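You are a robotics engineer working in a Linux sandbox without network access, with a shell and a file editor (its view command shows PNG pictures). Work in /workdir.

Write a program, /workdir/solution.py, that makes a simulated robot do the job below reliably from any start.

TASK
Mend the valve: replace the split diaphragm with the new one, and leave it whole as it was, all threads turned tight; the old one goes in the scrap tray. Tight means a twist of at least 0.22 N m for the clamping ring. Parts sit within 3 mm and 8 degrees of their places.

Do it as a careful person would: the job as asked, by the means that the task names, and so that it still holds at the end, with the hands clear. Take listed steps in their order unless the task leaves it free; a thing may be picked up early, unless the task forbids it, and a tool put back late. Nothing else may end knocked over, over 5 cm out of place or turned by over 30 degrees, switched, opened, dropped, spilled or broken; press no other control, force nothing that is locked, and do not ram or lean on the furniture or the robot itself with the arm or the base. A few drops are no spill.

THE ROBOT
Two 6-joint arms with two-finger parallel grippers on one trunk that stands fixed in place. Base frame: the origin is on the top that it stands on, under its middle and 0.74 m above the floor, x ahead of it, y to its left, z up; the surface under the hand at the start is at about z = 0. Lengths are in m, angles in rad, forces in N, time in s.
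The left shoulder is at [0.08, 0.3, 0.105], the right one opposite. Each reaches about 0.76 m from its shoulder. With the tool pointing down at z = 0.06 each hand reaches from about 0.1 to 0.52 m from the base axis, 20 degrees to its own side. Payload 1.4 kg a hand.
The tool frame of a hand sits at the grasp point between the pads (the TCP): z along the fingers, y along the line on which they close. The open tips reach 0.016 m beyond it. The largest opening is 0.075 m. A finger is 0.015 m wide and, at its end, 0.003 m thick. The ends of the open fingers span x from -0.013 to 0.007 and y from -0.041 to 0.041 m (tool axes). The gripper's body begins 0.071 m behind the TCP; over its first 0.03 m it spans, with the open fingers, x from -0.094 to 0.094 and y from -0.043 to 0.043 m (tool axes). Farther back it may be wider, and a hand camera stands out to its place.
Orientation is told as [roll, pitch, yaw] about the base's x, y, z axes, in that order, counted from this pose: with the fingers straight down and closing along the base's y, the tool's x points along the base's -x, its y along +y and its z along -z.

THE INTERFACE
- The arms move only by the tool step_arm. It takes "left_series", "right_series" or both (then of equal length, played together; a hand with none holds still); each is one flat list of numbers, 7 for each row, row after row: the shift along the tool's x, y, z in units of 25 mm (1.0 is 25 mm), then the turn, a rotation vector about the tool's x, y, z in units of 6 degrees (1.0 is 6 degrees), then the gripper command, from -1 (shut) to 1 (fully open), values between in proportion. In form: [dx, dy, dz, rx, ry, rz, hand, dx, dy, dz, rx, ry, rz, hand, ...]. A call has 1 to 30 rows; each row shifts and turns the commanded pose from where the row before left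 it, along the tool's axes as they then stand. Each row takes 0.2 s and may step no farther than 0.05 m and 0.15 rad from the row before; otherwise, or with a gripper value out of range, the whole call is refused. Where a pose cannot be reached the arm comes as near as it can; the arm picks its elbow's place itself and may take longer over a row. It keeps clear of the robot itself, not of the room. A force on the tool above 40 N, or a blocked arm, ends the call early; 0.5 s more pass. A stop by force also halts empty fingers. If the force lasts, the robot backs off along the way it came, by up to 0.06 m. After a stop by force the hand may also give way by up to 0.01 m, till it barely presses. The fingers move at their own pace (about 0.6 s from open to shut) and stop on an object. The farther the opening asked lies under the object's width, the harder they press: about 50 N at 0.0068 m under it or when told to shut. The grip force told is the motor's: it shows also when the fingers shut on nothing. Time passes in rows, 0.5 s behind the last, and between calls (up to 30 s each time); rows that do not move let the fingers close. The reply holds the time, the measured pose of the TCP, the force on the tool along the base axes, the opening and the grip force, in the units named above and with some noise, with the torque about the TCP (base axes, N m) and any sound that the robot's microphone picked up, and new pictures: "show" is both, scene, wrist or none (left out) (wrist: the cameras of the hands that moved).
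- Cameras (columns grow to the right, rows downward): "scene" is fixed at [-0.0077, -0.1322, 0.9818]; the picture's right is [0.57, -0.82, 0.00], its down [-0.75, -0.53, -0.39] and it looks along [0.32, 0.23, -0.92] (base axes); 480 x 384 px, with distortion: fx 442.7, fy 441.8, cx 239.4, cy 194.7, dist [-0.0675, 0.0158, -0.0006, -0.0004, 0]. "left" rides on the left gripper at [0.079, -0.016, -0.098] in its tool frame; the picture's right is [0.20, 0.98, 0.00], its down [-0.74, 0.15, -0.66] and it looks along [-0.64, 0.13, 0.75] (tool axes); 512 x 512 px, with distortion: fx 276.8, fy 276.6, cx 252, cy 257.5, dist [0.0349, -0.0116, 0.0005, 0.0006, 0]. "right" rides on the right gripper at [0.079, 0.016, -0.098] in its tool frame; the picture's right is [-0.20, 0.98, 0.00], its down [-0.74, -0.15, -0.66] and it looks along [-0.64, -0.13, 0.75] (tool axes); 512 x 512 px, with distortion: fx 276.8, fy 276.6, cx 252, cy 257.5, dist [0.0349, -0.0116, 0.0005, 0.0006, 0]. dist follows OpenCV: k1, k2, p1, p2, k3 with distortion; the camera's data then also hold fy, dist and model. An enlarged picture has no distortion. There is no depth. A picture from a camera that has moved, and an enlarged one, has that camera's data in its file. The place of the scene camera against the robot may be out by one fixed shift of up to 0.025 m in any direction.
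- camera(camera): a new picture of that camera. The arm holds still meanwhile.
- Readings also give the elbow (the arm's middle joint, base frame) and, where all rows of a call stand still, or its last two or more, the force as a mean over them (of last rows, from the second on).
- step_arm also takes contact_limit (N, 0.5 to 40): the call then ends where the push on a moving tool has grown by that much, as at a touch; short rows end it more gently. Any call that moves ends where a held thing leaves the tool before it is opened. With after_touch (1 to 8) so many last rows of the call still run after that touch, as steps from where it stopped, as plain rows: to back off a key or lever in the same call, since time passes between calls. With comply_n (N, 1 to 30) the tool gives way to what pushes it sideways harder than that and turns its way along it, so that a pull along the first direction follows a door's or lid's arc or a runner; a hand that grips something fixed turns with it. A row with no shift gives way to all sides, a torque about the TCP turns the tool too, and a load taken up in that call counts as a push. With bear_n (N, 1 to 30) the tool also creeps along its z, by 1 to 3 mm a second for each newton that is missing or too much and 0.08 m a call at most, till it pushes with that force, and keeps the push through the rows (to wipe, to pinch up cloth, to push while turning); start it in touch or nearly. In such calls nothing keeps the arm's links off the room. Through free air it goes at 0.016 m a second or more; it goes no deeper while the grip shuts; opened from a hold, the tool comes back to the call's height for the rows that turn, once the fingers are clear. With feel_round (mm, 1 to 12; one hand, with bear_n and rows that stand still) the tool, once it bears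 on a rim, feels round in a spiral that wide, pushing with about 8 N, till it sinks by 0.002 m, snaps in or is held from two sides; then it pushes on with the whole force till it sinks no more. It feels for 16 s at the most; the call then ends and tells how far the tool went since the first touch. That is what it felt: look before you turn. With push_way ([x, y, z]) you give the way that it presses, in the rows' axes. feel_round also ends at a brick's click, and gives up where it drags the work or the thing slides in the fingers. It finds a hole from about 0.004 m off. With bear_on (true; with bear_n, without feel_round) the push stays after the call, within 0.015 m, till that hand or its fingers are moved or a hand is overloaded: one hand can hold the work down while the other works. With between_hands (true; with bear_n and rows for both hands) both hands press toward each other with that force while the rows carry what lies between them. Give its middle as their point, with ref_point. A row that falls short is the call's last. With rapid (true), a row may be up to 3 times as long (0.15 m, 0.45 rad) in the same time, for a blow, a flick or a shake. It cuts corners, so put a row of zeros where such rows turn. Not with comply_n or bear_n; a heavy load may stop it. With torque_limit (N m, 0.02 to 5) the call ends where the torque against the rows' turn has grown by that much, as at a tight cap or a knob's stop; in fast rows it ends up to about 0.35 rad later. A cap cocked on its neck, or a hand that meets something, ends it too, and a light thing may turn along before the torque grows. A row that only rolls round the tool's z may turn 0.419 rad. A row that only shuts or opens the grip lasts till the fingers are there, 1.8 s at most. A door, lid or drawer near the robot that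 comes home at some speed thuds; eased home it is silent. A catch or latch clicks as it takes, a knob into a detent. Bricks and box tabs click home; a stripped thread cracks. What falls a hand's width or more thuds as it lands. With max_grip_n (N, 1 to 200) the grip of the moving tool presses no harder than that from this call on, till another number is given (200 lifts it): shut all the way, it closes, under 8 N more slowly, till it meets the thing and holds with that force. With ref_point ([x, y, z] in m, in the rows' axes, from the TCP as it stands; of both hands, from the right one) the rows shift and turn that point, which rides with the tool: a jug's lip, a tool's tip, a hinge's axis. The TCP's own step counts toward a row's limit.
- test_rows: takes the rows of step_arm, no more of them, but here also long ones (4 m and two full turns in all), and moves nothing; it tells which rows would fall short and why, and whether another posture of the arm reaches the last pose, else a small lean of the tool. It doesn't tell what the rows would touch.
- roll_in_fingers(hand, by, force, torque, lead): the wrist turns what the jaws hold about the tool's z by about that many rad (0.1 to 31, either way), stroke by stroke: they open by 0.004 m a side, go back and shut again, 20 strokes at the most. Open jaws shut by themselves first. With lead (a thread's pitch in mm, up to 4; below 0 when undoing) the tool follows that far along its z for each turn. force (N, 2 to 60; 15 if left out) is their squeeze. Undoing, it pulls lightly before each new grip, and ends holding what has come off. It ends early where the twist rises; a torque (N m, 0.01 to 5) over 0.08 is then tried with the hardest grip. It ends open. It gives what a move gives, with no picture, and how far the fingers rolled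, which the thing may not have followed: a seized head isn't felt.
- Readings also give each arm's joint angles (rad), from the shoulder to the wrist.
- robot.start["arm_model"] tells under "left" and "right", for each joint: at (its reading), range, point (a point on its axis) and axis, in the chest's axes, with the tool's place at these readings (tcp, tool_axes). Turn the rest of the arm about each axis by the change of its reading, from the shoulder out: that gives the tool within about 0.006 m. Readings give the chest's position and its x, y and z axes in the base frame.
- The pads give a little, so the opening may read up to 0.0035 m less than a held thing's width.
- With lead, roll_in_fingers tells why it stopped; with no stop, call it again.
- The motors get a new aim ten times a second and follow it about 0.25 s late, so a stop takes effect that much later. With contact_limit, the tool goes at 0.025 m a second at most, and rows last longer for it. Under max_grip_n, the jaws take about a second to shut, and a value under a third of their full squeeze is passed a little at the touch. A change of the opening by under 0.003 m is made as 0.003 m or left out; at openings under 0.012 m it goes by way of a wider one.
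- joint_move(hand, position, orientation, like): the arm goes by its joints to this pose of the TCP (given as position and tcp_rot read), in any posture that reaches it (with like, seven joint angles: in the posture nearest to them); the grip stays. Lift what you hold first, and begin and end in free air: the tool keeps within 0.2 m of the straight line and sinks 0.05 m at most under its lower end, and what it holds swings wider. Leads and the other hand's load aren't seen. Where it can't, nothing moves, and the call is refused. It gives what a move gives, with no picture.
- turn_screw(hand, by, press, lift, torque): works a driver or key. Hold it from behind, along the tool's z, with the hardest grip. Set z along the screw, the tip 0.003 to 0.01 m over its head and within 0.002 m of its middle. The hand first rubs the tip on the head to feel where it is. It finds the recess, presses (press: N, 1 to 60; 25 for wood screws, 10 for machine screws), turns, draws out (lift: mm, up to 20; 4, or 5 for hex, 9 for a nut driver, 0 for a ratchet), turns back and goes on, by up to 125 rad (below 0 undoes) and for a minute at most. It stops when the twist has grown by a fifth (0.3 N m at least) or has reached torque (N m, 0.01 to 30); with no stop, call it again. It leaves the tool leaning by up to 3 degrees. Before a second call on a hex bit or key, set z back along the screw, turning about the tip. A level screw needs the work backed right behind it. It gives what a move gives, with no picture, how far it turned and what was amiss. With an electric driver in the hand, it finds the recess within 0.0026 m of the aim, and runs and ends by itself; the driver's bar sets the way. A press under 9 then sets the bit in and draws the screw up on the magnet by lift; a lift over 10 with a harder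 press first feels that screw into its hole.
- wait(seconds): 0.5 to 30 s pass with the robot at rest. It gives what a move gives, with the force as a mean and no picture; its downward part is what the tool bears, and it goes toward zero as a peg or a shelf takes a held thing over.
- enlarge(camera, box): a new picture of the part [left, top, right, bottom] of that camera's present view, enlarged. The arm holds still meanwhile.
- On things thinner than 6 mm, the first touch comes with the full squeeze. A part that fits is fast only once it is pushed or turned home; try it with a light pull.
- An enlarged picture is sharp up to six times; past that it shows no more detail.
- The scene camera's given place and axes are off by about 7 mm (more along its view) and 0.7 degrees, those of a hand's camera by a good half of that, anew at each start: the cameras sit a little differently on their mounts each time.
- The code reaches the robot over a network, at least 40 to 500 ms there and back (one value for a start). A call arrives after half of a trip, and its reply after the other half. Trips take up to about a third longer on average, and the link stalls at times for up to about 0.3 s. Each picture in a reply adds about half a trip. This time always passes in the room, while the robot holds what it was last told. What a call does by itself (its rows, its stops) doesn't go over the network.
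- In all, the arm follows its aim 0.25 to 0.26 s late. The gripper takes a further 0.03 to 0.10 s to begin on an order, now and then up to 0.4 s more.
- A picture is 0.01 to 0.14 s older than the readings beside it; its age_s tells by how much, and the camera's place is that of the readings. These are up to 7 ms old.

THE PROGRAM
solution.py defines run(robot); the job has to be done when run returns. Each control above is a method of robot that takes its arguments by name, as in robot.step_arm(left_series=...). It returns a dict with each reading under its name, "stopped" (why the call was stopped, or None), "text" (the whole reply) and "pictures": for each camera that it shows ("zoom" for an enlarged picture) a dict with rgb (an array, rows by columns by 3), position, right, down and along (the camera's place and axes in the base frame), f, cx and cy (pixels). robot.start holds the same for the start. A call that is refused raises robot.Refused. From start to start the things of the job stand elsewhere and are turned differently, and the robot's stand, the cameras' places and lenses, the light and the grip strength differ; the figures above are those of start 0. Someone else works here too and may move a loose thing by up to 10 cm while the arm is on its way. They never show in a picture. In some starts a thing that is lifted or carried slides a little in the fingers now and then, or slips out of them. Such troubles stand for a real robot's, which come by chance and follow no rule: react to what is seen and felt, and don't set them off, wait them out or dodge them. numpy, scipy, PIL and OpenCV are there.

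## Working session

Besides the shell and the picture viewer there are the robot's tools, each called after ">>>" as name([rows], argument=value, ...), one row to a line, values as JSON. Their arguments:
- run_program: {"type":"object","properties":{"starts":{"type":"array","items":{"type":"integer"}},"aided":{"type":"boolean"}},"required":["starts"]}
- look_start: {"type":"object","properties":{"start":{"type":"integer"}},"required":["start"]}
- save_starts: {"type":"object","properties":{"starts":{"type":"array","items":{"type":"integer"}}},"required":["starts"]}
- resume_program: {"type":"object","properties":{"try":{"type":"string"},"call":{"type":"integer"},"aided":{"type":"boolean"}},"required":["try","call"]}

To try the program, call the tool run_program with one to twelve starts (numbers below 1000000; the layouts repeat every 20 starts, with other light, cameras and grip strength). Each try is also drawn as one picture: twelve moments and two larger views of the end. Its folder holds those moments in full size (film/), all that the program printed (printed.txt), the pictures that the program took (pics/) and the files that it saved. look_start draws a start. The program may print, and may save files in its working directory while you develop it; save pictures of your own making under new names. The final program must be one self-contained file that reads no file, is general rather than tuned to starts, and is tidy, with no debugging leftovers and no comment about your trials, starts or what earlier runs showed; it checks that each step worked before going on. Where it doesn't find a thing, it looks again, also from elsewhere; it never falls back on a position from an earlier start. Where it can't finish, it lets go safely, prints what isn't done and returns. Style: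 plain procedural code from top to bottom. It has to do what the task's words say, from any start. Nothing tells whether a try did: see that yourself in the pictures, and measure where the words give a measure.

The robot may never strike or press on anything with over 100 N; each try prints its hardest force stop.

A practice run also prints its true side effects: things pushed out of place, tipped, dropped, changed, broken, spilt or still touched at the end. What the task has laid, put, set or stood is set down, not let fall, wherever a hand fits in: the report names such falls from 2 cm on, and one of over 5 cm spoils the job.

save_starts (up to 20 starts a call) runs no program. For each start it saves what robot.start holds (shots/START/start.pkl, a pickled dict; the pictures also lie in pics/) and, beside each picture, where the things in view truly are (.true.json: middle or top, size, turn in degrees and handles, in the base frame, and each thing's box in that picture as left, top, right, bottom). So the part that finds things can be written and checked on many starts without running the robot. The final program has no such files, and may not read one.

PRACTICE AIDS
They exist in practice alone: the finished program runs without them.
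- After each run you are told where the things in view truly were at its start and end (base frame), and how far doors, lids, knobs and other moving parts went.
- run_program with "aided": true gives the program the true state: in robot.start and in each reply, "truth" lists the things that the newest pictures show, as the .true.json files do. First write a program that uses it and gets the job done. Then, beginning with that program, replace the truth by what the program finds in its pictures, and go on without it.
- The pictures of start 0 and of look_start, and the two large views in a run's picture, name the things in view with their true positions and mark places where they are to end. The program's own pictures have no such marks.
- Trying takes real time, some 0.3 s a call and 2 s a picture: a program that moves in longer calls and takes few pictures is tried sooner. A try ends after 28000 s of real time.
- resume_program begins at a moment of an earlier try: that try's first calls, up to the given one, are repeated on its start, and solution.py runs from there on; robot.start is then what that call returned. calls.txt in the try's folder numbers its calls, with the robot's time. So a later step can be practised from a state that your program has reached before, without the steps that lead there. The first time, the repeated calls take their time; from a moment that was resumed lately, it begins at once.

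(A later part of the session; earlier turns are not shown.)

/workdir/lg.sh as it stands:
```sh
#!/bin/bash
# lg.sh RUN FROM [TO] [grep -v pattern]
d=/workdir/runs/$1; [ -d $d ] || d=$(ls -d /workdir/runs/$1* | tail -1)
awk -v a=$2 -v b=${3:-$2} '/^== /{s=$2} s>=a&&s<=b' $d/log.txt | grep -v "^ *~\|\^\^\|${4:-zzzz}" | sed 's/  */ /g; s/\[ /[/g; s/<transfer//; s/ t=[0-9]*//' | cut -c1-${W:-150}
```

>>> run_program(starts=[112,113,114,115,116,117,118,119,120,121,122,123], aided=true)

```text
start 112: the program ran to its end; ended at 1084 s after 566 calls; force stops 0; side effects: none; picture: runs/040_start112/film.png
truly, at the start (base frame, m): returned valve body middle [0.23, 0.05, 0.024], turned -71.0 degrees; new diaphragm middle [0.366, 0.34, 0.019], turned -29.0 degrees; solenoid coil middle [0.234, 0.051, 0.077], turned -71.0 degrees; clamping ring middle [0.23, 0.05, 0.049], turned -71.0 degrees; coil cap middle [0.23, 0.05, 0.104], turned -71.0 degrees; scrap tray top [0.308, -0.209, 0.004], turned -102.0 degrees; valve repair tray middle [0.37, 0.362, 0.006], turned -82.0 degrees; scrap tray middle [0.308, -0.209, 0.014], turned -102.0 degrees; solenoid valve leaflet middle [0.588, -0.032, 0.133], turned -90.0 degrees
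truly, at the end (base frame, m): returned valve body middle [0.23, 0.05, 0.024], turned -71.0 degrees; solenoid coil middle [0.233, 0.052, 0.077], turned -73.0 degrees; clamping ring middle [0.23, 0.05, 0.049], turned -51.0 degrees; coil cap middle [0.23, 0.05, 0.104], turned -72.0 degrees; split diaphragm middle [0.301, -0.186, 0.018], turned -79.0 degrees; scrap tray top [0.308, -0.21, 0.004], turned -102.0 degrees; valve repair tray middle [0.37, 0.362, 0.006], turned -82.0 degrees; scrap tray middle [0.308, -0.21, 0.014], turned -102.0 degrees
The ring was turned tight with 0.34 N m.
calls 566 real 835

start 113: the program ran to its end; ended at 1186 s after 581 calls; force stops 0; side effects: none; picture: runs/040_start113/film.png
truly, at the start (base frame, m): returned valve body middle [0.177, 0.068, 0.024], turned -38.0 degrees; new diaphragm middle [0.295, 0.333, 0.019], turned -117.0 degrees; solenoid coil middle [0.179, 0.071, 0.077], turned -38.0 degrees; clamping ring middle [0.177, 0.068, 0.049], turned -38.0 degrees; coil cap middle [0.177, 0.068, 0.104], turned -38.0 degrees; scrap tray top [0.31, -0.133, 0.004], turned -109.0 degrees; solenoid valve leaflet middle [0.522, 0.205, 0.133], turned -89.0 degrees; valve repair tray middle [0.295, 0.361, 0.006], turned -91.0 degrees; scrap tray middle [0.31, -0.133, 0.014], turned -109.0 degrees
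truly, at the end (base frame, m): returned valve body middle [0.177, 0.068, 0.024], turned -38.0 degrees; solenoid coil middle [0.179, 0.071, 0.077], turned -37.0 degrees; clamping ring middle [0.177, 0.068, 0.049], turned -16.0 degrees; coil cap middle [0.177, 0.068, 0.104], turned -37.0 degrees; split diaphragm middle [0.305, -0.104, 0.018], turned -33.0 degrees; scrap tray top [0.31, -0.133, 0.004], turned -109.0 degrees; valve repair tray middle [0.295, 0.361, 0.006], turned -91.0 degrees; solenoid valve leaflet middle [0.522, 0.205, 0.133], turned -89.0 degrees; scrap tray middle [0.31, -0.133, 0.014], turned -109.0 degrees
The ring was turned tight with 0.36 N m.
calls 581 real 900

start 114: the program ran to its end; ended at 465 s after 231 calls; force stops 0; side effects: sv tube is still touched; picture: runs/040_start114/film.png
truly, at the start (base frame, m): returned valve body middle [0.341, 0.096, 0.024], turned -85.0 degrees; new diaphragm middle [0.24, 0.358, 0.019], turned 149.0 degrees; solenoid coil middle [0.344, 0.096, 0.077], turned -85.0 degrees; clamping ring middle [0.341, 0.096, 0.049], turned -85.0 degrees; coil cap middle [0.341, 0.096, 0.104], turned -85.0 degrees; scrap tray top [0.272, -0.145, 0.004], turned -102.0 degrees; valve repair tray middle [0.253, 0.367, 0.006], turned -99.0 degrees; scrap tray middle [0.272, -0.145, 0.014], turned -102.0 degrees; solenoid valve leaflet middle [0.536, 0.0, 0.133], turned -89.0 degrees
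truly, at the end (base frame, m): returned valve body middle [0.341, 0.096, 0.024], turned -85.0 degrees; new diaphragm middle [0.24, 0.358, 0.019], turned 149.0 degrees; core tube middle [0.194, 0.45, 0.065], turned -44.0 degrees; solenoid coil middle [0.323, 0.394, 0.024], turned -68.0 degrees; clamping ring middle [0.194, 0.449, 0.036], turned -10.0 degrees; coil cap middle [0.307, 0.29, 0.012], turned -51.0 degrees; split diaphragm middle [0.341, 0.096, 0.056], turned -85.0 degrees; scrap tray top [0.272, -0.145, 0.004], turned -102.0 degrees; valve repair tray middle [0.253, 0.367, 0.006], turned -99.0 degrees; scrap tray middle [0.272, -0.145, 0.014], turned -102.0 degrees
Trying to take the coil off: stopped in row 10 (left hand): the held thing left the tool; the commanded pose is now the measured one
Trying to take the ring off: stopped in row 9 (left hand): the held thing left the tool; the commanded pose is now the measured one
Trying to take the ring off: it is not seen in the fingers
Trying to take the ring off: it is not seen in the fingers
Trying to take the ring off: it is not seen in the fingers
Trying to take the ring off: it is not seen in the fingers
Trying to take the ring off: it is not seen in the fingers
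Trying to take the ring off: there is no room in the tray
Trying to take the ring off: there is no room in the tray
Trying to take the ring off: there is no room in the tray
Trying to take the ring off: there is no room in the tray
FAILED 9 take the ring off Trouble('it went wrong too often')
calls 231 real 425

start 115: the program ran to its end; ended at 1164 s after 533 calls; force stops 0; side effects: none; picture: runs/040_start115/film.png
truly, at the start (base frame, m): returned valve body middle [0.316, 0.151, 0.024], turned -137.0 degrees; new diaphragm middle [0.276, 0.41, 0.019], turned 140.0 degrees; solenoid coil middle [0.318, 0.149, 0.077], turned -137.0 degrees; clamping ring middle [0.316, 0.151, 0.049], turned -137.0 degrees; coil cap middle [0.316, 0.151, 0.104], turned -137.0 degrees; scrap tray top [0.321, -0.087, 0.004], turned -108.0 degrees; valve repair tray middle [0.283, 0.451, 0.006], turned -87.0 degrees; solenoid valve leaflet middle [0.548, 0.108, 0.133], turned -95.0 degrees; scrap tray middle [0.321, -0.087, 0.014], turned -108.0 degrees
truly, at the end (base frame, m): returned valve body middle [0.316, 0.151, 0.024], turned -137.0 degrees; solenoid coil middle [0.317, 0.148, 0.077], turned -138.0 degrees; clamping ring middle [0.316, 0.151, 0.049], turned -114.0 degrees; coil cap middle [0.316, 0.151, 0.104], turned -137.0 degrees; split diaphragm middle [0.316, -0.059, 0.018], turned -161.0 degrees; scrap tray top [0.321, -0.087, 0.004], turned -108.0 degrees; valve repair tray middle [0.283, 0.451, 0.006], turned -87.0 degrees; solenoid valve leaflet middle [0.548, 0.108, 0.133], turned -95.0 degrees; scrap tray middle [0.321, -0.087, 0.014], turned -108.0 degrees
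The ring was turned tight with 0.37 N m.
calls 533 real 883

start 116: the program ran to its end; ended at 497 s after 244 calls; force stops 0; side effects: sv tube is still touched; picture: runs/040_start116/film.png
truly, at the start (base frame, m): returned valve body middle [0.402, 0.082, 0.024], turned -55.0 degrees; new diaphragm middle [0.258, 0.244, 0.019], turned -92.0 degrees; solenoid coil middle [0.405, 0.084, 0.077], turned -55.0 degrees; clamping ring middle [0.402, 0.082, 0.049], turned -55.0 degrees; coil cap middle [0.402, 0.082, 0.104], turned -55.0 degrees; scrap tray top [0.299, -0.141, 0.004], turned -118.0 degrees; valve repair tray middle [0.32, 0.323, 0.006], turned -92.0 degrees; scrap tray middle [0.299, -0.141, 0.014], turned -118.0 degrees; solenoid valve leaflet middle [0.622, 0.027, 0.133], turned -91.0 degrees
truly, at the end (base frame, m): returned valve body middle [0.402, 0.082, 0.024], turned -55.0 degrees; new diaphragm middle [0.258, 0.244, 0.019], turned -92.0 degrees; core tube middle [0.363, 0.398, 0.076], turned -3.0 degrees; solenoid coil middle [0.32, 0.307, 0.024], turned -88.0 degrees; clamping ring middle [0.364, 0.398, 0.047], turned -173.0 degrees; coil cap middle [0.383, 0.249, 0.012], turned -31.0 degrees; split diaphragm middle [0.402, 0.082, 0.056], turned -54.0 degrees; scrap tray top [0.299, -0.141, 0.004], turned -118.0 degrees; valve repair tray middle [0.32, 0.323, 0.006], turned -92.0 degrees; scrap tray middle [0.299, -0.141, 0.014], turned -118.0 degrees; solenoid valve leaflet middle [0.622, 0.027, 0.133], turned -91.0 degrees
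Trying to take the ring off: stopped in row 7 (left hand): the held thing left the tool; the commanded pose is now the measured one
Trying to take the ring off: it is not seen in the fingers
Trying to take the ring off: it is not seen in the fingers
Trying to take the ring off: it is not seen in the fingers
Trying to take the ring off: it is not seen in the fingers
Trying to take the ring off: it is not seen in the fingers
Trying to take the ring off: it is not seen in the fingers
Trying to take the ring off: it is not seen in the fingers
Trying to take the ring off: it is not seen in the fingers
Trying to take the ring off: it is not seen in the fingers
FAILED 9 take the ring off Trouble('it went wrong too often')
calls 244 real 461

start 117: the program ran to its end; ended at 1104 s after 555 calls; force stops 0; side effects: none; picture: runs/040_start117/film.png
truly, at the start (base frame, m): returned valve body middle [0.303, 0.153, 0.024], turned -41.0 degrees; new diaphragm middle [0.301, 0.459, 0.019], turned 143.0 degrees; solenoid coil middle [0.306, 0.155, 0.077], turned -41.0 degrees; clamping ring middle [0.303, 0.153, 0.049], turned -41.0 degrees; coil cap middle [0.303, 0.153, 0.104], turned -41.0 degrees; scrap tray top [0.331, -0.108, 0.004], turned -119.0 degrees; valve repair tray middle [0.328, 0.465, 0.006], turned -81.0 degrees; scrap tray middle [0.331, -0.108, 0.014], turned -119.0 degrees; solenoid valve leaflet middle [0.596, 0.143, 0.133], turned -96.0 degrees
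truly, at the end (base frame, m): returned valve body middle [0.303, 0.153, 0.024], turned -41.0 degrees; solenoid coil middle [0.305, 0.155, 0.077], turned -38.0 degrees; clamping ring middle [0.303, 0.153, 0.049], turned -18.0 degrees; coil cap middle [0.303, 0.152, 0.104], turned -41.0 degrees; split diaphragm middle [0.332, -0.081, 0.018], turned -65.0 degrees; scrap tray top [0.331, -0.108, 0.004], turned -119.0 degrees; valve repair tray middle [0.328, 0.465, 0.006], turned -81.0 degrees; solenoid valve leaflet middle [0.596, 0.143, 0.133], turned -96.0 degrees; scrap tray middle [0.331, -0.108, 0.014], turned -119.0 degrees
The ring was turned tight with 0.35 N m.
calls 555 real 867

start 118: the program ran to its end; ended at 1296 s after 606 calls; force stops 0; side effects: none; picture: runs/040_start118/film.png
truly, at the start (base frame, m): returned valve body middle [0.275, 0.189, 0.024], turned -73.0 degrees; new diaphragm middle [0.158, 0.394, 0.019], turned -100.0 degrees; solenoid coil middle [0.279, 0.19, 0.077], turned -73.0 degrees; clamping ring middle [0.275, 0.189, 0.049], turned -73.0 degrees; coil cap middle [0.275, 0.189, 0.104], turned -73.0 degrees; scrap tray top [0.205, -0.057, 0.004], turned -114.0 degrees; solenoid valve leaflet middle [0.526, 0.219, 0.133], turned -89.0 degrees; valve repair tray middle [0.211, 0.483, 0.006], turned -95.0 degrees; scrap tray middle [0.205, -0.057, 0.014], turned -114.0 degrees
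truly, at the end (base frame, m): returned valve body middle [0.275, 0.189, 0.024], turned -73.0 degrees; solenoid coil middle [0.278, 0.19, 0.077], turned -75.0 degrees; clamping ring middle [0.275, 0.189, 0.049], turned -52.0 degrees; coil cap middle [0.275, 0.189, 0.104], turned -74.0 degrees; split diaphragm middle [0.187, -0.078, 0.018], turned -118.0 degrees; scrap tray top [0.205, -0.057, 0.004], turned -114.0 degrees; solenoid valve leaflet middle [0.526, 0.219, 0.133], turned -89.0 degrees; valve repair tray middle [0.212, 0.483, 0.006], turned -95.0 degrees; scrap tray middle [0.205, -0.057, 0.014], turned -114.0 degrees
The ring was turned tight with 0.35 N m.
calls 606 real 948

start 119: the program ran to its end; ended at 1369 s after 622 calls; force stops 0; side effects: none; picture: runs/040_start119/film.png
truly, at the start (base frame, m): returned valve body middle [0.348, 0.1, 0.024], turned -125.0 degrees; new diaphragm middle [0.337, 0.347, 0.019], turned 140.0 degrees; solenoid coil middle [0.351, 0.098, 0.077], turned -125.0 degrees; clamping ring middle [0.348, 0.1, 0.049], turned -125.0 degrees; coil cap middle [0.348, 0.1, 0.104], turned -125.0 degrees; scrap tray top [0.332, -0.122, 0.004], turned -124.0 degrees; valve repair tray middle [0.309, 0.382, 0.006], turned -79.0 degrees; solenoid valve leaflet middle [0.564, 0.168, 0.133], turned -92.0 degrees; scrap tray middle [0.332, -0.122, 0.014], turned -124.0 degrees
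truly, at the end (base frame, m): returned valve body middle [0.348, 0.1, 0.024], turned -125.0 degrees; core tube middle [0.347, 0.1, 0.077], turned -124.0 degrees; solenoid coil middle [0.35, 0.098, 0.077], turned -125.0 degrees; clamping ring middle [0.348, 0.1, 0.049], turned -102.0 degrees; coil cap middle [0.347, 0.1, 0.104], turned -21.0 degrees; split diaphragm middle [0.335, -0.1, 0.018], turned -147.0 degrees; scrap tray top [0.332, -0.122, 0.004], turned -124.0 degrees; valve repair tray middle [0.309, 0.382, 0.006], turned -79.0 degrees; solenoid valve leaflet middle [0.564, 0.168, 0.133], turned -92.0 degrees; scrap tray middle [0.332, -0.122, 0.014], turned -124.0 degrees
The ring was turned tight with 0.33 N m.
Trying to put the cap on: stopped in row 10 (left hand): the held thing left the tool; the commanded pose is now the measured one
Looking for the cap: it is not seen where it was
calls 622 real 979

start 120: the program ran to its end; ended at 1414 s after 666 calls; force stops 0; side effects: none; picture: runs/040_start120/film.png
truly, at the start (base frame, m): returned valve body middle [0.198, 0.054, 0.024], turned -145.0 degrees; new diaphragm middle [0.281, 0.202, 0.019], turned 41.0 degrees; solenoid coil middle [0.2, 0.051, 0.077], turned -145.0 degrees; clamping ring middle [0.198, 0.054, 0.049], turned -145.0 degrees; coil cap middle [0.198, 0.054, 0.104], turned -145.0 degrees; scrap tray top [0.306, -0.139, 0.004], turned -61.0 degrees; valve repair tray middle [0.298, 0.293, 0.006], turned -94.0 degrees; scrap tray middle [0.306, -0.139, 0.014], turned -61.0 degrees; solenoid valve leaflet middle [0.603, 0.131, 0.133], turned -94.0 degrees
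truly, at the end (base frame, m): returned valve body middle [0.198, 0.054, 0.024], turned -145.0 degrees; core tube middle [0.199, 0.054, 0.077], turned -137.0 degrees; solenoid coil middle [0.201, 0.051, 0.077], turned -145.0 degrees; clamping ring middle [0.198, 0.054, 0.049], turned -125.0 degrees; coil cap middle [0.199, 0.054, 0.104], turned -144.0 degrees; split diaphragm middle [0.28, -0.122, 0.018], turned -148.0 degrees; scrap tray top [0.306, -0.139, 0.004], turned -61.0 degrees; valve repair tray middle [0.298, 0.293, 0.006], turned -94.0 degrees; solenoid valve leaflet middle [0.603, 0.131, 0.133], turned -94.0 degrees; scrap tray middle [0.306, -0.139, 0.014], turned -61.0 degrees
Trying to put the core tube on: it is not seen where it was
Looking for the core tube: it is not seen where it was
Trying to put the core tube on: it does not sit in its place
The ring was turned tight with 0.34 N m.
calls 666 real 1061

start 121: the program ran to its end; ended at 1236 s after 557 calls; force stops 0; side effects: none; picture: runs/040_start121/film.png
truly, at the start (base frame, m): returned valve body middle [0.281, 0.124, 0.024], turned -76.0 degrees; new diaphragm middle [0.325, 0.375, 0.019], turned 85.0 degrees; solenoid coil middle [0.284, 0.125, 0.077], turned -76.0 degrees; clamping ring middle [0.281, 0.124, 0.049], turned -76.0 degrees; coil cap middle [0.281, 0.124, 0.104], turned -76.0 degrees; scrap tray top [0.339, -0.08, 0.004], turned -82.0 degrees; valve repair tray middle [0.303, 0.4, 0.006], turned -78.0 degrees; scrap tray middle [0.339, -0.08, 0.014], turned -82.0 degrees; solenoid valve leaflet middle [0.579, 0.09, 0.133], turned -80.0 degrees
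truly, at the end (base frame, m): returned valve body middle [0.281, 0.124, 0.024], turned -76.0 degrees; solenoid coil middle [0.284, 0.125, 0.077], turned -76.0 degrees; clamping ring middle [0.281, 0.124, 0.049], turned -55.0 degrees; coil cap middle [0.281, 0.124, 0.104], turned -76.0 degrees; split diaphragm middle [0.321, -0.056, 0.018], turned -91.0 degrees; scrap tray top [0.339, -0.08, 0.004], turned -82.0 degrees; valve repair tray middle [0.303, 0.4, 0.006], turned -78.0 degrees; solenoid valve leaflet middle [0.579, 0.09, 0.133], turned -80.0 degrees; scrap tray middle [0.339, -0.08, 0.014], turned -82.0 degrees
The ring was turned tight with 0.35 N m.
calls 557 real 929

start 122: the program ran to its end; ended at 1187 s after 588 calls; force stops 0; side effects: none; picture: runs/040_start122/film.png
truly, at the start (base frame, m): returned valve body middle [0.223, 0.108, 0.024], turned -63.0 degrees; new diaphragm middle [0.285, 0.361, 0.019], turned 56.0 degrees; solenoid coil middle [0.226, 0.11, 0.077], turned -63.0 degrees; clamping ring middle [0.223, 0.108, 0.049], turned -63.0 degrees; coil cap middle [0.223, 0.108, 0.104], turned -63.0 degrees; scrap tray top [0.369, -0.112, 0.004], turned -109.0 degrees; valve repair tray middle [0.317, 0.378, 0.006], turned -98.0 degrees; solenoid valve leaflet middle [0.587, 0.232, 0.133], turned -95.0 degrees; scrap tray middle [0.369, -0.112, 0.014], turned -109.0 degrees
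truly, at the end (base frame, m): returned valve body middle [0.223, 0.108, 0.024], turned -63.0 degrees; solenoid coil middle [0.226, 0.11, 0.077], turned -61.0 degrees; clamping ring middle [0.223, 0.108, 0.049], turned -43.0 degrees; coil cap middle [0.224, 0.108, 0.104], turned -64.0 degrees; split diaphragm middle [0.362, -0.08, 0.018], turned -65.0 degrees; scrap tray top [0.369, -0.112, 0.004], turned -109.0 degrees; valve repair tray middle [0.317, 0.378, 0.006], turned -98.0 degrees; solenoid valve leaflet middle [0.587, 0.232, 0.133], turned -95.0 degrees; scrap tray middle [0.369, -0.112, 0.014], turned -109.0 degrees
The ring was turned tight with 0.39 N m.
calls 588 real 917

start 123: the program ran to its end; ended at 1189 s after 593 calls; force stops 0; side effects: none; picture: runs/040_start123/film.png
truly, at the start (base frame, m): returned valve body middle [0.291, 0.114, 0.024], turned -105.0 degrees; new diaphragm middle [0.309, 0.26, 0.019], turned -44.0 degrees; solenoid coil middle [0.295, 0.113, 0.077], turned -105.0 degrees; clamping ring middle [0.291, 0.114, 0.049], turned -105.0 degrees; coil cap middle [0.291, 0.114, 0.104], turned -105.0 degrees; scrap tray top [0.334, -0.111, 0.004], turned -91.0 degrees; valve repair tray middle [0.337, 0.356, 0.006], turned -92.0 degrees; scrap tray middle [0.334, -0.111, 0.014], turned -91.0 degrees; solenoid valve leaflet middle [0.609, 0.058, 0.133], turned -89.0 degrees
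truly, at the end (base frame, m): returned valve body middle [0.291, 0.114, 0.024], turned -105.0 degrees; solenoid coil middle [0.295, 0.112, 0.077], turned -106.0 degrees; clamping ring middle [0.291, 0.114, 0.049], turned -86.0 degrees; coil cap middle [0.291, 0.113, 0.104], turned -104.0 degrees; split diaphragm middle [0.319, -0.086, 0.018], turned -121.0 degrees; scrap tray top [0.334, -0.111, 0.004], turned -91.0 degrees; valve repair tray middle [0.337, 0.356, 0.006], turned -92.0 degrees; scrap tray middle [0.334, -0.111, 0.014], turned -91.0 degrees; solenoid valve leaflet middle [0.609, 0.058, 0.133], turned -89.0 degrees
The ring was turned tight with 0.37 N m.
calls 593 real 917
```

```bash
cd /workdir && W=175 ./lg.sh 040_start114 9 9 "move settle\|move descend" | head -48; echo; W=175 ./lg.sh 040_start116 9 9 "move settle\|move descend" | head -36
```

```text
== 9 take the ring off call 182 real 358
 move travel<find err=[-0. 0.2 -2.1] n=183 tip=[333.2 99. 128.9] F=[-1.8, 1.55, -1.28] Tz=0.05 w=75.0 pull=[6 17 -24 21 -7 -5]
 move travel<find err=[-0.6 -0.1 -0.2] n=184 tip=[331. 100.1 130.8] F=[-1.99, 1.6, -1.43] Tz=-0.02 w=75.0 pull=[4 17 -22 18 -8 -6]
 fit 51 n=185 closely<measure_valve share=0.98 at=[331.5 99.6 0.3] tilt=0.003 off=[-0.1 -0.6 0.3 -2.7 0.7 0.8]
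 fit 52 n=186 measure_part<find share=0.71 at=[331.3 100.6 45.5] tilt=0.006 off=[-0.3 0.4 6.5 3. 4.8 0. ]
 move travel<take err=[0.5 0.6 -0.6] n=187 tip=[331.8 101.2 130.4] F=[-1.57, 1.16, -1.15] Tz=0.05 w=67.0 pull=[-5 6 -11 10 -13 -7]
 fit 53 n=188 closely<measure_valve share=0.97 at=[332.2 101.3 -0.2] tilt=0.002 off=[0.7 1.1 -0.2 -0.6 1.8 2.4]
 move take<take_off err=[-1.8 -0.1 -2.4] n=189 tip=[329.6 100.5 81.2] F=[0.1, -0.03, 1.04] Tz=0.0 w=67.0 pull=[-8 11 11 1 -12 -6]
 fit 54 n=190 measure_part<take share=0.80 at=[330.9 101. 45.3] tilt=0.003 off=[-0.7 0.8 6.3 2.2 1.9 0. ]
 descend take<take_off [] 0.9 n=194 tip=[330.8 101. 58.2] F=[-0.38, -0.31, 0.59] Tz=-0.01 w=67.0 pull=[-7 6 19 -7 -9 8]
 set_fingers take<take_off [0] n=195 tip=[330.8 101. 57.9] F=[0.12, -0.2, 3.14] Tz=-0.08 w=48.7 pull=[-7 6 18 -6 -9 8]
 [196 step_arm] {'stopped': 'stopped in row 9 (left hand): the held thing left the tool; the commanded pose is now the measured one', 'stopped in row 9 (left hand)': 'the held
 PRINT 197 Trying to take the ring off: stopped in row 9 (left hand): the held thing left the tool; the commanded pose is now the measured one
 relax recover<attempt [] n=198 tip=[334.2 98.9 87.9] F=[-0.36, 0.19, -1.98] Tz=0.01 w=14.6 pull=[-1 -12 -3 6 -1 0]
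 move travel<recover err=[-1.6 1.4 -1.9] n=199 tip=[332.6 100.2 119.2] F=[-2.08, 1.62, -3.05] Tz=-0.02 w=14.6 pull=[0 12 -29 16 0 2]
 move travel<recover err=[-0.7 0.4 -0.5] n=200 tip=[333.5 99.3 120.6] F=[-1.42, 1.0, -2.88] Tz=-0.03 w=14.6 pull=[0 4 -26 -3 -1 10]
 move travel<park err=[-3.2 0.5 1.5] n=201 tip=[231.8 445.5 122.3] F=[1.25, 0.29, -1.64] Tz=-0.01 w=14.6 pull=[-10 -24 8 12 -2 7]
 fit 55 n=203 measure_held<park share=0.22 at=[225.6 437.7 106.8] tilt=0.219 off=[-6.2 -7.8 -3.5 -170.1 144.8 7.4]
 PRINT 203 Trying to take the ring off: it is not seen in the fingers
 relax recover<attempt [] n=204 tip=[232.2 445.2 122.1] F=[-0.19, -0.25, -2.24] Tz=-0.02 w=14.6 pull=[-1 -8 -9 6 -3 0]
 move travel<recover err=[0.1 0. 0. ] n=205 tip=[232.3 445.2 122.1] F=[-0.45, -0.47, -2.63] Tz=0.0 w=14.6 pull=[-2 -8 -9 6 -3 0]
 move travel<park err=[-0.3 -0.9 1.7] n=206 tip=[212.2 419.1 71.5] F=[1.33, 0.66, -1.44] Tz=-0.02 w=14.6 pull=[-4 -20 11 -8 13 18]
 fit 56 n=208 measure_held<park share=0.21 at=[208.9 407.2 59.2] tilt=0.268 off=[-3.4 -11.9 -0.2 -255. 69.3 5.1]
 PRINT 208 Trying to take the ring off: it is not seen in the fingers
 relax recover<attempt [] n=209 tip=[212.6 418.3 71.2] F=[0.36, -0.07, -1.84] Tz=-0.04 w=14.6 pull=[-2 -7 -8 3 0 1]
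 move travel<recover err=[0. 0. 0.] n=210 tip=[212.6 418.3 71.2] F=[0.26, -0.13, -2.1] Tz=0.0 w=14.6 pull=[-2 -7 -8 3 0 1]
 move travel<park err=[0.5 0.3 -0.8] n=211 tip=[328. 452.8 69. ] F=[-1.22, -0.67, -2.54] Tz=0.01 w=14.6 pull=[5 10 -26 16 7 11]
 fit 57 n=213 measure_held<park share=0.24 at=[327.8 439.1 56.9] tilt=0.335 off=[-0.2 -13.7 -0.1 -337.5 3.3 14.8]
 PRINT 213 Trying to take the ring off: it is not seen in the fingers
 relax recover<attempt [] n=214 tip=[328.3 453. 69.4] F=[-1.16, -0.25, -2.37] Tz=-0.01 w=14.6 pull=[1 -6 -7 4 -1 3]
 move travel<recover err=[0.1 0. 0.1] n=215 tip=[328.4 453. 69.5] F=[-0.75, -0.14, -2.27] Tz=0.03 w=14.6 pull=[1 -6 -6 4 -1 3]
 move travel<park err=[-2.4 -1.7 -0.2] n=216 tip=[232.6 443.3 69.6] F=[1.31, 0.46, -1.71] Tz=0.02 w=14.6 pull=[-5 -17 4 10 -14 -11]
 fit 58 n=218 measure_held<park share=0.24 at=[223.7 437. 55.3] tilt=0.232 off=[-8.8 -6.3 -2.3 -135. 181.7 -1.2]
 PRINT 218 Trying to take the ring off: it is not seen in the fingers
 relax recover<attempt [] n=219 tip=[232.6 443.5 69.5] F=[-0.34, -0.49, -2.17] Tz=0.02 w=14.6 pull=[1 -6 -9 2 -3 3]
 move travel<recover err=[0. 0. -0.] n=220 tip=[232.6 443.5 69.4] F=[-0.44, -0.42, -2.57] Tz=0.02 w=14.6 pull=[1 -5 -10 4 -2 3]
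 move travel<park err=[2.1 0.1 0.5] n=221 tip=[182.1 450.1 70.3] F=[1.56, 0.61, -1.16] Tz=0.04 w=14.6 pull=[-2 -20 10 13 -1 -4]
 fit 59 n=223 measure_held<park share=0.24 at=[170.4 450. 56. ] tilt=0.268 off=[-11.7 -0.1 -2.3 -12.4 279. -3.1]
 PRINT 223 Trying to take the ring off: it is not seen in the fingers
 relax recover<attempt [] n=224 tip=[182.3 450.2 70.1] F=[-0.05, 0.2, -1.91] Tz=-0.01 w=14.6 pull=[-2 -6 -9 5 -2 0]
 move travel<recover err=[0. 0. 0.] n=225 tip=[182.3 450.2 70.1] F=[0.41, 0.07, -1.97] Tz=-0.03 w=14.6 pull=[-2 -6 -9 5 -2 0]
 PRINT 225 Trying to take the ring off: there is no room in the tray
 relax recover<attempt [] n=226 tip=[182.5 449.9 69.9] F=[0.29, -0.07, -2.04] Tz=0.0 w=14.6 pull=[0 -4 -10 4 1 3]
 move travel<recover err=[0. 0. 0.] n=227 tip=[182.5 449.9 69.9] F=[-0.15, 0.01, -1.86] Tz=0.02 w=14.6 pull=[0 -4 -10 4 1 3]
 PRINT 227 Trying to take the ring off: there is no room in the tray
 relax recover<attempt [] n=228 tip=[182.5 449.9 70. ] F=[-0.19, 0.1, -2.3] Tz=0.02 w=14.6 pull=[1 -4 -8 3 2 3]
 move travel<recover err=[0. -0. -0.] n=229 tip=[182.6 449.9 70. ] F=[-0.01, -0.16, -2.11] Tz=-0.03 w=14.6 pull=[2 -3 -9 4 3 4]
 PRINT 229 Trying to take the ring off: there is no room in the tray

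== 9 take the ring off call 182 real 374
 move travel<find err=[0.3 0.2 4.5] n=183 tip=[405.4 81.9 135.5] F=[-0.11, 0.29, -1.08] Tz=0.03 w=75.0 pull=[12 -18 -20 6 -4 8]
 move travel<find err=[-0.4 0.8 -4.6] n=184 tip=[405.3 82.1 126.4] F=[0.31, -0.32, 0.81] Tz=-0.01 w=75.0 pull=[11 38 -21 9 -10 10]
 fit 48 n=185 closely<measure_valve share=1.00 at=[406. 81.6 0.2] tilt=0.002 off=[0.3 0.3 0.2 0.1 1.6 1. ]
 fit 49 n=186 measure_part<find share=0.70 at=[405.2 81.6 45.3] tilt=0.003 off=[-0.4 0.4 6.3 2. 2.5 -0. ]
 move travel<take err=[-0.6 0. -5.2] n=187 tip=[404.1 81.8 125.8] F=[-2.4, 1.86, -1.0] Tz=0.01 w=67.0 pull=[10 37 -46 24 -6 9]
 move travel<take err=[-0.1 0.3 3.9] n=188 tip=[405.2 81.9 134.9] F=[2.39, -1.36, 1.42] Tz=0.01 w=67.0 pull=[10 -7 -15 6 13 11]
 fit 50 n=189 closely<measure_valve share=1.00 at=[406.5 81.6 0.2] tilt=0.004 off=[0.9 0.4 0.2 -0.5 -3.6 0.9]
 move take<take_off err=[0.9 -1.4 -0.6] n=190 tip=[406.2 80.2 82.7] F=[0.08, -0.03, 0.47] Tz=0.01 w=67.0 pull=[10 28 -3 1 14 11]
 fit 51 n=191 measure_part<take share=0.78 at=[404.2 81.5 44.8] tilt=0.003 off=[-1.4 0.3 5.8 2.4 2.5 -0. ]
 descend take<take_off [] 0.8 n=194 tip=[403.8 81.9 57.6] F=[1.9, -0.98, 0.34] Tz=0.0 w=67.0 pull=[9 -13 2 -5 14 0]
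 set_fingers take<take_off [0] n=195 tip=[403.9 81.8 57.4] F=[1.81, -0.8, 0.7] Tz=0.0 w=48.5 pull=[8 -11 -2 -1 10 0]
 [196 step_arm] {'stopped': 'stopped in row 7 (left hand): the held thing left the tool; the commanded pose is now the measured one', 'stopped in row 7 (left hand)': 'the held
 PRINT 197 Trying to take the ring off: stopped in row 7 (left hand): the held thing left the tool; the commanded pose is now the measured one
 relax recover<attempt [] n=198 tip=[407.1 79.7 75.4] F=[-1.7, 1.41, -1.13] Tz=0.0 w=14.5 pull=[5 6 -14 4 3 4]
 move travel<recover err=[0.2 -1.5 -8.6] n=199 tip=[407.3 78.2 112.3] F=[-1.92, 1.3, -3.23] Tz=-0.05 w=14.5 pull=[1 1 -27 12 2 5]
 move travel<recover err=[0.7 -0.2 -8. ] n=200 tip=[407.8 79.5 112.9] F=[1.24, -0.71, -2.19] Tz=0.01 w=14.5 pull=[0 -45 12 -10 -8 12]
 move travel<park err=[1. -2. 3.9] n=201 tip=[408.8 77.5 125.2] F=[-2.31, 1.6, -3.21] Tz=-0.04 w=14.5 pull=[-1 7 -11 6 -6 5]
 move travel<park err=[-1. -1.2 2.3] n=202 tip=[384. 358.8 123.1] F=[2.08, 0.25, -0.91] Tz=-0.01 w=14.5 pull=[-7 -34 15 -17 3 -6]
 fit 52 n=204 measure_held<park share=0.16 at=[386.5 357.9 113. ] tilt=0.355 off=[2.4 -1. 1.9 37.1 -353.7 -8.3]
 PRINT 204 Trying to take the ring off: it is not seen in the fingers
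 relax recover<attempt [] n=205 tip=[384. 357.4 122.7] F=[1.13, 0.12, -1.34] Tz=0.03 w=14.5 pull=[-1 -14 -2 -4 -1 -2]
 move travel<recover err=[-0. -0. -0.1] n=206 tip=[384. 357.4 122.6] F=[1.03, 0.2, -1.48] Tz=0.0 w=14.5 pull=[-1 -14 -3 -3 -1 -2]
 move travel<park err=[-3.1 -2. 1.3] n=207 tip=[339.4 385.5 71.1] F=[1.52, 0.38, -1.33] Tz=0.01 w=14.5 pull=[-9 -17 -1 -15 -10 -9]
 fit 53 n=209 measure_held<park share=0.17 at=[332.7 383.4 61. ] tilt=0.504 off=[-6.7 -2.1 1.9 -149.5 485.6 -0.5]
 PRINT 209 Trying to take the ring off: it is not seen in the fingers
 relax recover<attempt [] n=210 tip=[339.4 384.6 71. ] F=[0.89, 0.46, -1.56] Tz=0.05 w=14.5 pull=[-1 -8 -6 -5 -2 -3]
 move travel<recover err=[-0.1 0. -0. ] n=211 tip=[339.3 384.6 71. ] F=[0.31, -0.19, -1.85] Tz=0.03 w=14.5 pull=[-1 -7 -6 -5 -2 -3]
 move travel<park err=[0.1 1.8 0.3] n=212 tip=[267.6 374.3 70.1] F=[1.03, 0.29, -1.53] Tz=0.02 w=14.5 pull=[-3 -18 1 13 -11 -3]
 fit 54 n=214 measure_held<park share=0.19 at=[265.2 373.4 51.9] tilt=0.102 off=[-2.5 -0.9 -6.2 -36.6 102.5 0.3]
 PRINT 214 Trying to take the ring off: it is not seen in the fingers
 relax recover<attempt [] n=215 tip=[267.6 374.1 70. ] F=[-0.11, -0.12, -1.74] Tz=0.0 w=14.5 pull=[3 -7 -7 -3 -2 -1]
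 move travel<recover err=[0. -0. 0.] n=216 tip=[267.6 374.1 70. ] F=[-0.49, -0.19, -2.06] Tz=0.01 w=14.5 pull=[3 -7 -7 -3 -2 -1]
 move travel<park err=[-1.8 -3. -2.8] n=217 tip=[383.2 322. 67. ] F=[-2.24, 0.14, -2.75] Tz=-0.02 w=14.5 pull=[5 5 -24 13 -7 10]
 fit 55 n=219 measure_held<park share=0.22 at=[379.7 321.5 59.8] tilt=0.241 off=[-3.5 -0.5 4.8 51.8 -245. 4.7]
 PRINT 219 Trying to take the ring off: it is not seen in the fingers
```

```bash
cd /workdir && ls && wc -l src/*.py && cat src/a_motion.py
```

```text
__pycache__
build.sh
bundle.py
core.py
core_job.py
core_vis.py
dev.py
draw.py
ed.py
exp.sh
hdr.py
idx.py
lg.sh
lib.py
lint.py
mont.py
old
pics
plan.py
py
runs
sheet.py
shots
show.py
snaps.py
solution.py
src
src_024
src_033
src_035
src_036
start0
t5.py
t6.py
tail.py
tune.py
u1.py
u2.py
u3.py
u4.py
v
vis.py
x1.py
  319 src/a_motion.py
  245 src/b_vision.py
  109 src/c_models.py
   61 src/d_maps.py
  367 src/e_look.py
  572 src/f_job.py
 1673 total
"""Mend the solenoid valve: take it apart, swap the diaphragm and put it together again.

The left hand does the work. Its camera measures the valve and each part by their outlines,
which also calibrates the arm. Lengths are in m, angles in rad; poses are 4 x 4 matrices.
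"""
from collections import namedtuple
from contextlib import suppress
from itertools import product
from types import SimpleNamespace

import cv2
import numpy as np
from numpy.linalg import inv, norm
from scipy.optimize import least_squares
from scipy.spatial.transform import Rotation

UP = np.array([0.0, 0.0, 1.0])
DOWN = np.diag([-1.0, 1.0, -1.0])                 # the tool's axes with the fingers straight down
PAD = np.array([0.001, 0.0, 0.007])               # the middle of the pads, in the tool frame
FULL_OPEN = 0.075
JOINTS = [0, 1, 3, 4, 5, 6]                       # the readings that belong to real joints
STIFFNESS = np.array([80, 80, 80, 10, 10, 10])    # N m per rad
FRICTION = np.array([7, 16, 16, 10, 10, 10]) / 1000   # how far a joint trails its aim, until measured
LEAST_STEP = np.array([3, 4, 4, 0, 0, 0]) / 1000      # the big joints stick in smaller steps


class Mishap(Exception):
    """A step did not work, but may be tried again."""


class Trouble(Exception):
    """The job cannot go on."""


# ---------------------------------------------------------------- frames

def turn(vector):
    return cv2.Rodrigues(np.array(vector, float))[0]


def frame(R=np.eye(3), point=(0, 0, 0)):
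    T = np.eye(4)
    T[:3, :3], T[:3, 3] = R, point
    return T


def shift(x=0.0, y=0.0, z=0.0):
    return frame(point=(x, y, z))


def spin(angle):
    return frame(turn([0, 0, angle]))


def turn_about(point, vector):
    R = turn(vector)
    return frame(R, point - R @ point)


def apply(T, points):
    return np.asarray(points, float) @ T[:3, :3].T + T[:3, 3]


def rotation_vector(R):
    return Rotation.from_matrix(R).as_rotvec()


def nearest_rotation(axes):
    U, _, Vt = np.linalg.svd(np.transpose(axes))
    return U @ Vt


def difference(A, B):
    """Shift and turn, along the base axes, that take pose A to pose B."""
    return np.r_[B[:3, 3] - A[:3, 3], rotation_vector(B[:3, :3] @ A[:3, :3].T)]


def wrap(angle):
    return (angle + np.pi) % (2 * np.pi) - np.pi


def yaw_of(T):
    return np.arctan2(-T[0, 1], T[1, 1])


def tilt_of(T):
    return np.arccos(np.clip(T[2, 2], -1, 1))


def hand_pose(point, yaw, lean, roll=0.0):
    """Tool pose with the pads at the point and the fingers down; the lean tips them forward."""
    return frame(turn(yaw * UP) @ turn([0, -lean, 0]) @ turn(roll * UP) @ DOWN, point) @ shift(*-PAD)


# ---------------------------------------------------------------- the arm's kinematics

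def new_arm(robot, hand):
    model, chest = robot.start["arm_model"][hand], np.array(robot.start["chest position"])
    axes = np.array(model["axis"])[JOINTS]
    arm = SimpleNamespace(
        robot=robot, hand=hand, home=np.array(model["at"])[JOINTS], range=np.array(model["range"])[JOINTS],
        points=np.array(model["point"])[JOINTS] + chest, axes=axes / norm(axes, axis=1)[:, None],
        tool=frame(nearest_rotation(model["tool_axes"]), np.array(model["tcp"]) + chest),
        bias=np.zeros(6), lag=np.array([-FRICTION, FRICTION]), opening=FULL_OPEN, tip=PAD, heard="")
    take_readings(arm, robot.start)
    arm.aim = arm.q.copy()
    return arm


def forward(arm, q):
    """The tool's pose at these joint angles, and its Jacobian."""
    T, axes, points = np.eye(4), [], []
    for axis, point, angle in zip(arm.axes, arm.points, q - arm.home):
        axes.append(T[:3, :3] @ axis)
        points.append(apply(T, point))
        T = T @ turn_about(point, axis * angle)
    T = T @ arm.tool
    return T, np.vstack([np.cross(axes, T[:3, 3] - points).T, np.transpose(axes)])


def inverse(arm, T, q):
    """Joint angles near q for the pose T, or None."""
    for _ in range(40):
        now, J = forward(arm, q)
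        error = difference(now, T)
        if np.abs(error).max() < 1e-6:
            return q
        step = np.linalg.solve(J.T @ J + 1e-6 * np.eye(6), J.T @ error)
        q = q + step * min(1, 0.3 / np.abs(step).max())
    return None


def take_readings(arm, reply):
    hand = arm.hand
    R = Rotation.from_euler("xyz", reply[hand + "_tcp_rot"]).as_matrix() @ DOWN
    rough = np.array(reply[hand + "_joint angles"])[JOINTS]
    fine = inverse(arm, frame(R, reply[hand + "_position"]), rough)
    arm.q = rough if fine is None else fine
    arm.width = reply[hand + "_width"]
    arm.reply = reply


def tool_pose(arm):
    """Where the tool truly is: the joints' readings are off by their bias."""
    return forward(arm, arm.q + arm.bias)[0]


def polar(arm, point):
    """Distance, bearing and height of a point, seen from the arm's first joint."""
    x, y = np.asarray(point)[:2] - arm.points[0, :2]
    return np.array([np.hypot(x, y), np.arctan2(y, x), point[2]])


def from_polar(arm, distance, bearing, height):
    return np.r_[arm.points[0, :2] + distance * np.array([np.cos(bearing), np.sin(bearing)]), height]


def bearing_of(arm, T):
    return polar(arm, T[:3, 3])[1]


def joints_for(arm, T, margin=0.0):
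    """Joint readings at which the tool truly stands at T, or None where it is out of reach."""
    q = inverse(arm, T, np.r_[bearing_of(arm, T) * arm.axes[0, 2], arm.home[1:]])
    if q is None or (q - arm.bias < arm.range[:, 0] + margin).any() or (q - arm.bias > arm.range[:, 1] - margin).any():
        return None
    return q - arm.bias


def hand_points(width):
    """Points on the outside of the hand, in the tool frame: 8 on the fingertips, 8 on the pads, and then the rest."""
    sections = [(-0.012, 0.003, 0.016), (-0.018, 0.006, 0.0), (-0.025, 0.008, -0.014), (-0.038, 0.016, -0.032),
                (-0.052, 0.023, -0.051), (-0.07, 0.04, -0.075)]
    fingers = [[x, side * (width / 2 + y), z]
               for back, y, z in sections for x in np.linspace(back, 0.007, 4) for side in (1, -1)]
    body = [[x, y, -0.06] for x in np.linspace(-0.1, -0.03, 4) for y in np.linspace(-0.04, 0.04, 4)]
    camera = [[x, y, z] for x, z in [(0.066, -0.11), (0.094, -0.085), (0.116, -0.111), (0.088, -0.136)]
              for y in (-0.04, -0.018, 0.004)]
    wrist = [[x, 0, z] for x in (-0.035, 0.035) for z in (-0.14, -0.18, -0.22)]
    return np.array(fingers + body + camera + wrist)


def within_reach(arm, *poses, margin=0.04):
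    """Whether the arm reaches all the poses, with the hand clear of the trunk and of its own foot and shoulder."""
    for T in poses:
        points = apply(T, hand_points(0.06))
        girth = np.interp(points[:, 2], [0.06, 0.08, 0.165, 0.235], [0.095, 0.077, 0.077, 0])
        crowded = (norm(points[:, :2] - arm.points[0, :2], axis=1) < girth) | (norm(points[:, :2], axis=1) < 0.06)
        if crowded.any() or polar(arm, T[:3, 3])[0] < 0.115 or joints_for(arm, T, margin) is None:
            return False
    return True


# ---------------------------------------------------------------- moving

def play(arm, aims, rest=3, **options):
    """Send joint aims as rows, and then as many rows that stand still."""
    poses = [forward(arm, arm.aim)[0]]
    for q in aims:
        q = np.clip(q, arm.range[:, 0] + 0.003, arm.range[:, 1] - 0.003)
        step = difference(poses[-1], forward(arm, q)[0])
        count = 1 + int(max(norm(step[:3]) / 0.04, norm(step[3:]) / 0.14))
        poses += [forward(arm, between)[0] for between in np.linspace(arm.aim, q, count + 1)[1:]]
        arm.aim = q
    poses += [poses[-1]] * rest
    steps = [inv(before) @ after for before, after in zip(poses, poses[1:])]
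    rows = [np.r_[step[:3, 3] / 0.025, rotation_vector(step[:3, :3]) / np.radians(6), 2 * arm.opening / FULL_OPEN - 1]
            for step in steps]
    for first in range(0, len(rows), 30):
        series = {arm.hand + "_series": np.concatenate(rows[first:first + 30]).tolist()}
        try:
            take_readings(arm, arm.robot.step_arm(**series, **options))
            reason = arm.reply["stopped"] or ("out of reach" in arm.reply["text"] and "the arm fell short")
            arm.heard += str(arm.reply.get("heard", ""))
        except arm.robot.Refused as refusal:
            reason = str(refusal)
        if reason:
            aim_where_it_is(arm)
            raise Mishap(reason)


def aim_where_it_is(arm):
    """Give the arm an absolute aim, since a stop leaves its aim unknown."""
    T = forward(arm, arm.q)[0]
    arm.aim = arm.q.copy()
    take_readings(arm, arm.robot.joint_move(
        hand=arm.hand, position=T[:3, 3].tolist(), like=arm.reply[arm.hand + "_joint angles"],
        orientation=Rotation.from_matrix(T[:3, :3] @ DOWN).as_euler("xyz").tolist()))


def goal_joints(arm, T):
    """Joint readings for T, in which the wrist makes up for steps too small for the big joints."""
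    q = joints_for(arm, T)
    if q is None:
        raise Mishap("a pose is out of reach")
    q = np.where(np.abs(q - arm.q) < LEAST_STEP, arm.q, q)
    now, J = forward(arm, q + arm.bias)
    levers = J[:3, 3:5] + np.cross(J[3:, 3:5].T, now[:3, :3] @ arm.tip).T
    q[3:5] += np.linalg.solve(levers[:2], (apply(T, arm.tip) - apply(now, arm.tip))[:2])
    return q


def path_to(arm, T, speed):
    """Joint readings, row by row, on a way to T that is straight in distance, bearing and height."""
    goal = goal_joints(arm, T)
    start, end = (polar(arm, forward(arm, q + arm.bias)[0][:3, 3]) for q in (arm.q, goal))
    length = norm((end - start) * [1, max(start[0], end[0]), 1])
    count = 1 + int(max(length / speed, np.abs(goal - arm.q).max() / 0.9) / 0.2 * 1.5)
    path = [arm.q]
    for share in (1 - np.cos(np.pi * np.arange(1, count) / count)) / 2:
        q = arm.q + arm.bias + share * (goal - arm.q)
        straight = inverse(arm, frame(forward(arm, q)[0][:3, :3], from_polar(arm, *(start + share * (end - start)))), q)
        path.append((q if straight is None else straight) - arm.bias)
    return np.array(path + [goal])


def lead(arm, path):
    """Aims that run ahead of a path by the lag that each joint's friction causes."""
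    ways = np.sign(np.diff(path, axis=0)) * (np.ptp(path, axis=0) > 0.0006)
    idle = np.clip(arm.aim - arm.q, *(arm.lag.mean(0) + 0.7 * (arm.lag - arm.lag.mean(0))))
    return path[1:] + np.where(ways > 0, arm.lag[1], np.where(ways < 0, arm.lag[0], idle)), ways[-1]


def move(arm, T, speed=0.15, free=True, **options):
    """Go to T. In free air, the joints' lag at the end is noted for the next move."""
    aims, ways = lead(arm, path_to(arm, T, speed))
    play(arm, aims, **options)
    if free:
        lag = np.clip(arm.aim - arm.q, -0.05, 0.05)
        arm.lag += 0.7 * np.array([ways < 0, ways > 0]) * (lag - arm.lag)


def settle(arm, T, within=0.0005):
    """Bring the tip of the tool, or of what it holds, closely to where it is at T."""
    for _ in range(6):
        now = tool_pose(arm)
        off = apply(T, arm.tip) - apply(now, arm.tip)
        if norm(off[:2]) < within and abs(off[2]) < 0.002 and norm(difference(now, T)[3:]) < 0.02:
            break
        move(arm, T, speed=0.04)


def descend(arm, T, beyond=0.0, step=0.006):
    """Lower the tool in short steps to T, or that far beyond, until something holds it up.

    Returns how far above T it came to rest.
    """
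    goal = height = tool_pose(arm)[2, 3] - T[2, 3]
    while height > 0.002 - beyond and goal > -0.008 - beyond:
        goal -= np.clip(goal + beyond, 0.003, step)
        move(arm, shift(z=goal) @ T, speed=0.03, free=False)
        height = tool_pose(arm)[2, 3] - T[2, 3]
        if height - goal > 0.003 and arm.reply[arm.hand + "_mean force"][2] > 3.5:
            break
    return height


def bear(arm, force=0.0, twist=0.0):
    """Push straight down with that force and twist clockwise, however the joints give."""
    J, wrench = forward(arm, arm.q + arm.bias)[1], np.array([0, 0, -force, 0, 0, -twist])
    way = np.linalg.solve(J, np.sign(wrench) * [0, 0, 0.002, 0, 0, 0.03])
    aims, _ = lead(arm, np.array([arm.q, arm.q + way]))
    play(arm, np.linspace(arm.aim, aims[0] - way + J.T @ wrench / STIFFNESS, 4)[1:])


def relax(arm):
    """Stop pushing on whatever the tool touches."""
    play(arm, np.linspace(arm.aim, arm.q + arm.lag.mean(0), 3)[1:], rest=2)


def holds(arm):
    return arm.width > 0.006


def set_fingers(arm, opening, force=200):
    arm.opening = min(opening, FULL_OPEN)
    play(arm, [], rest=4, max_grip_n=force)
```

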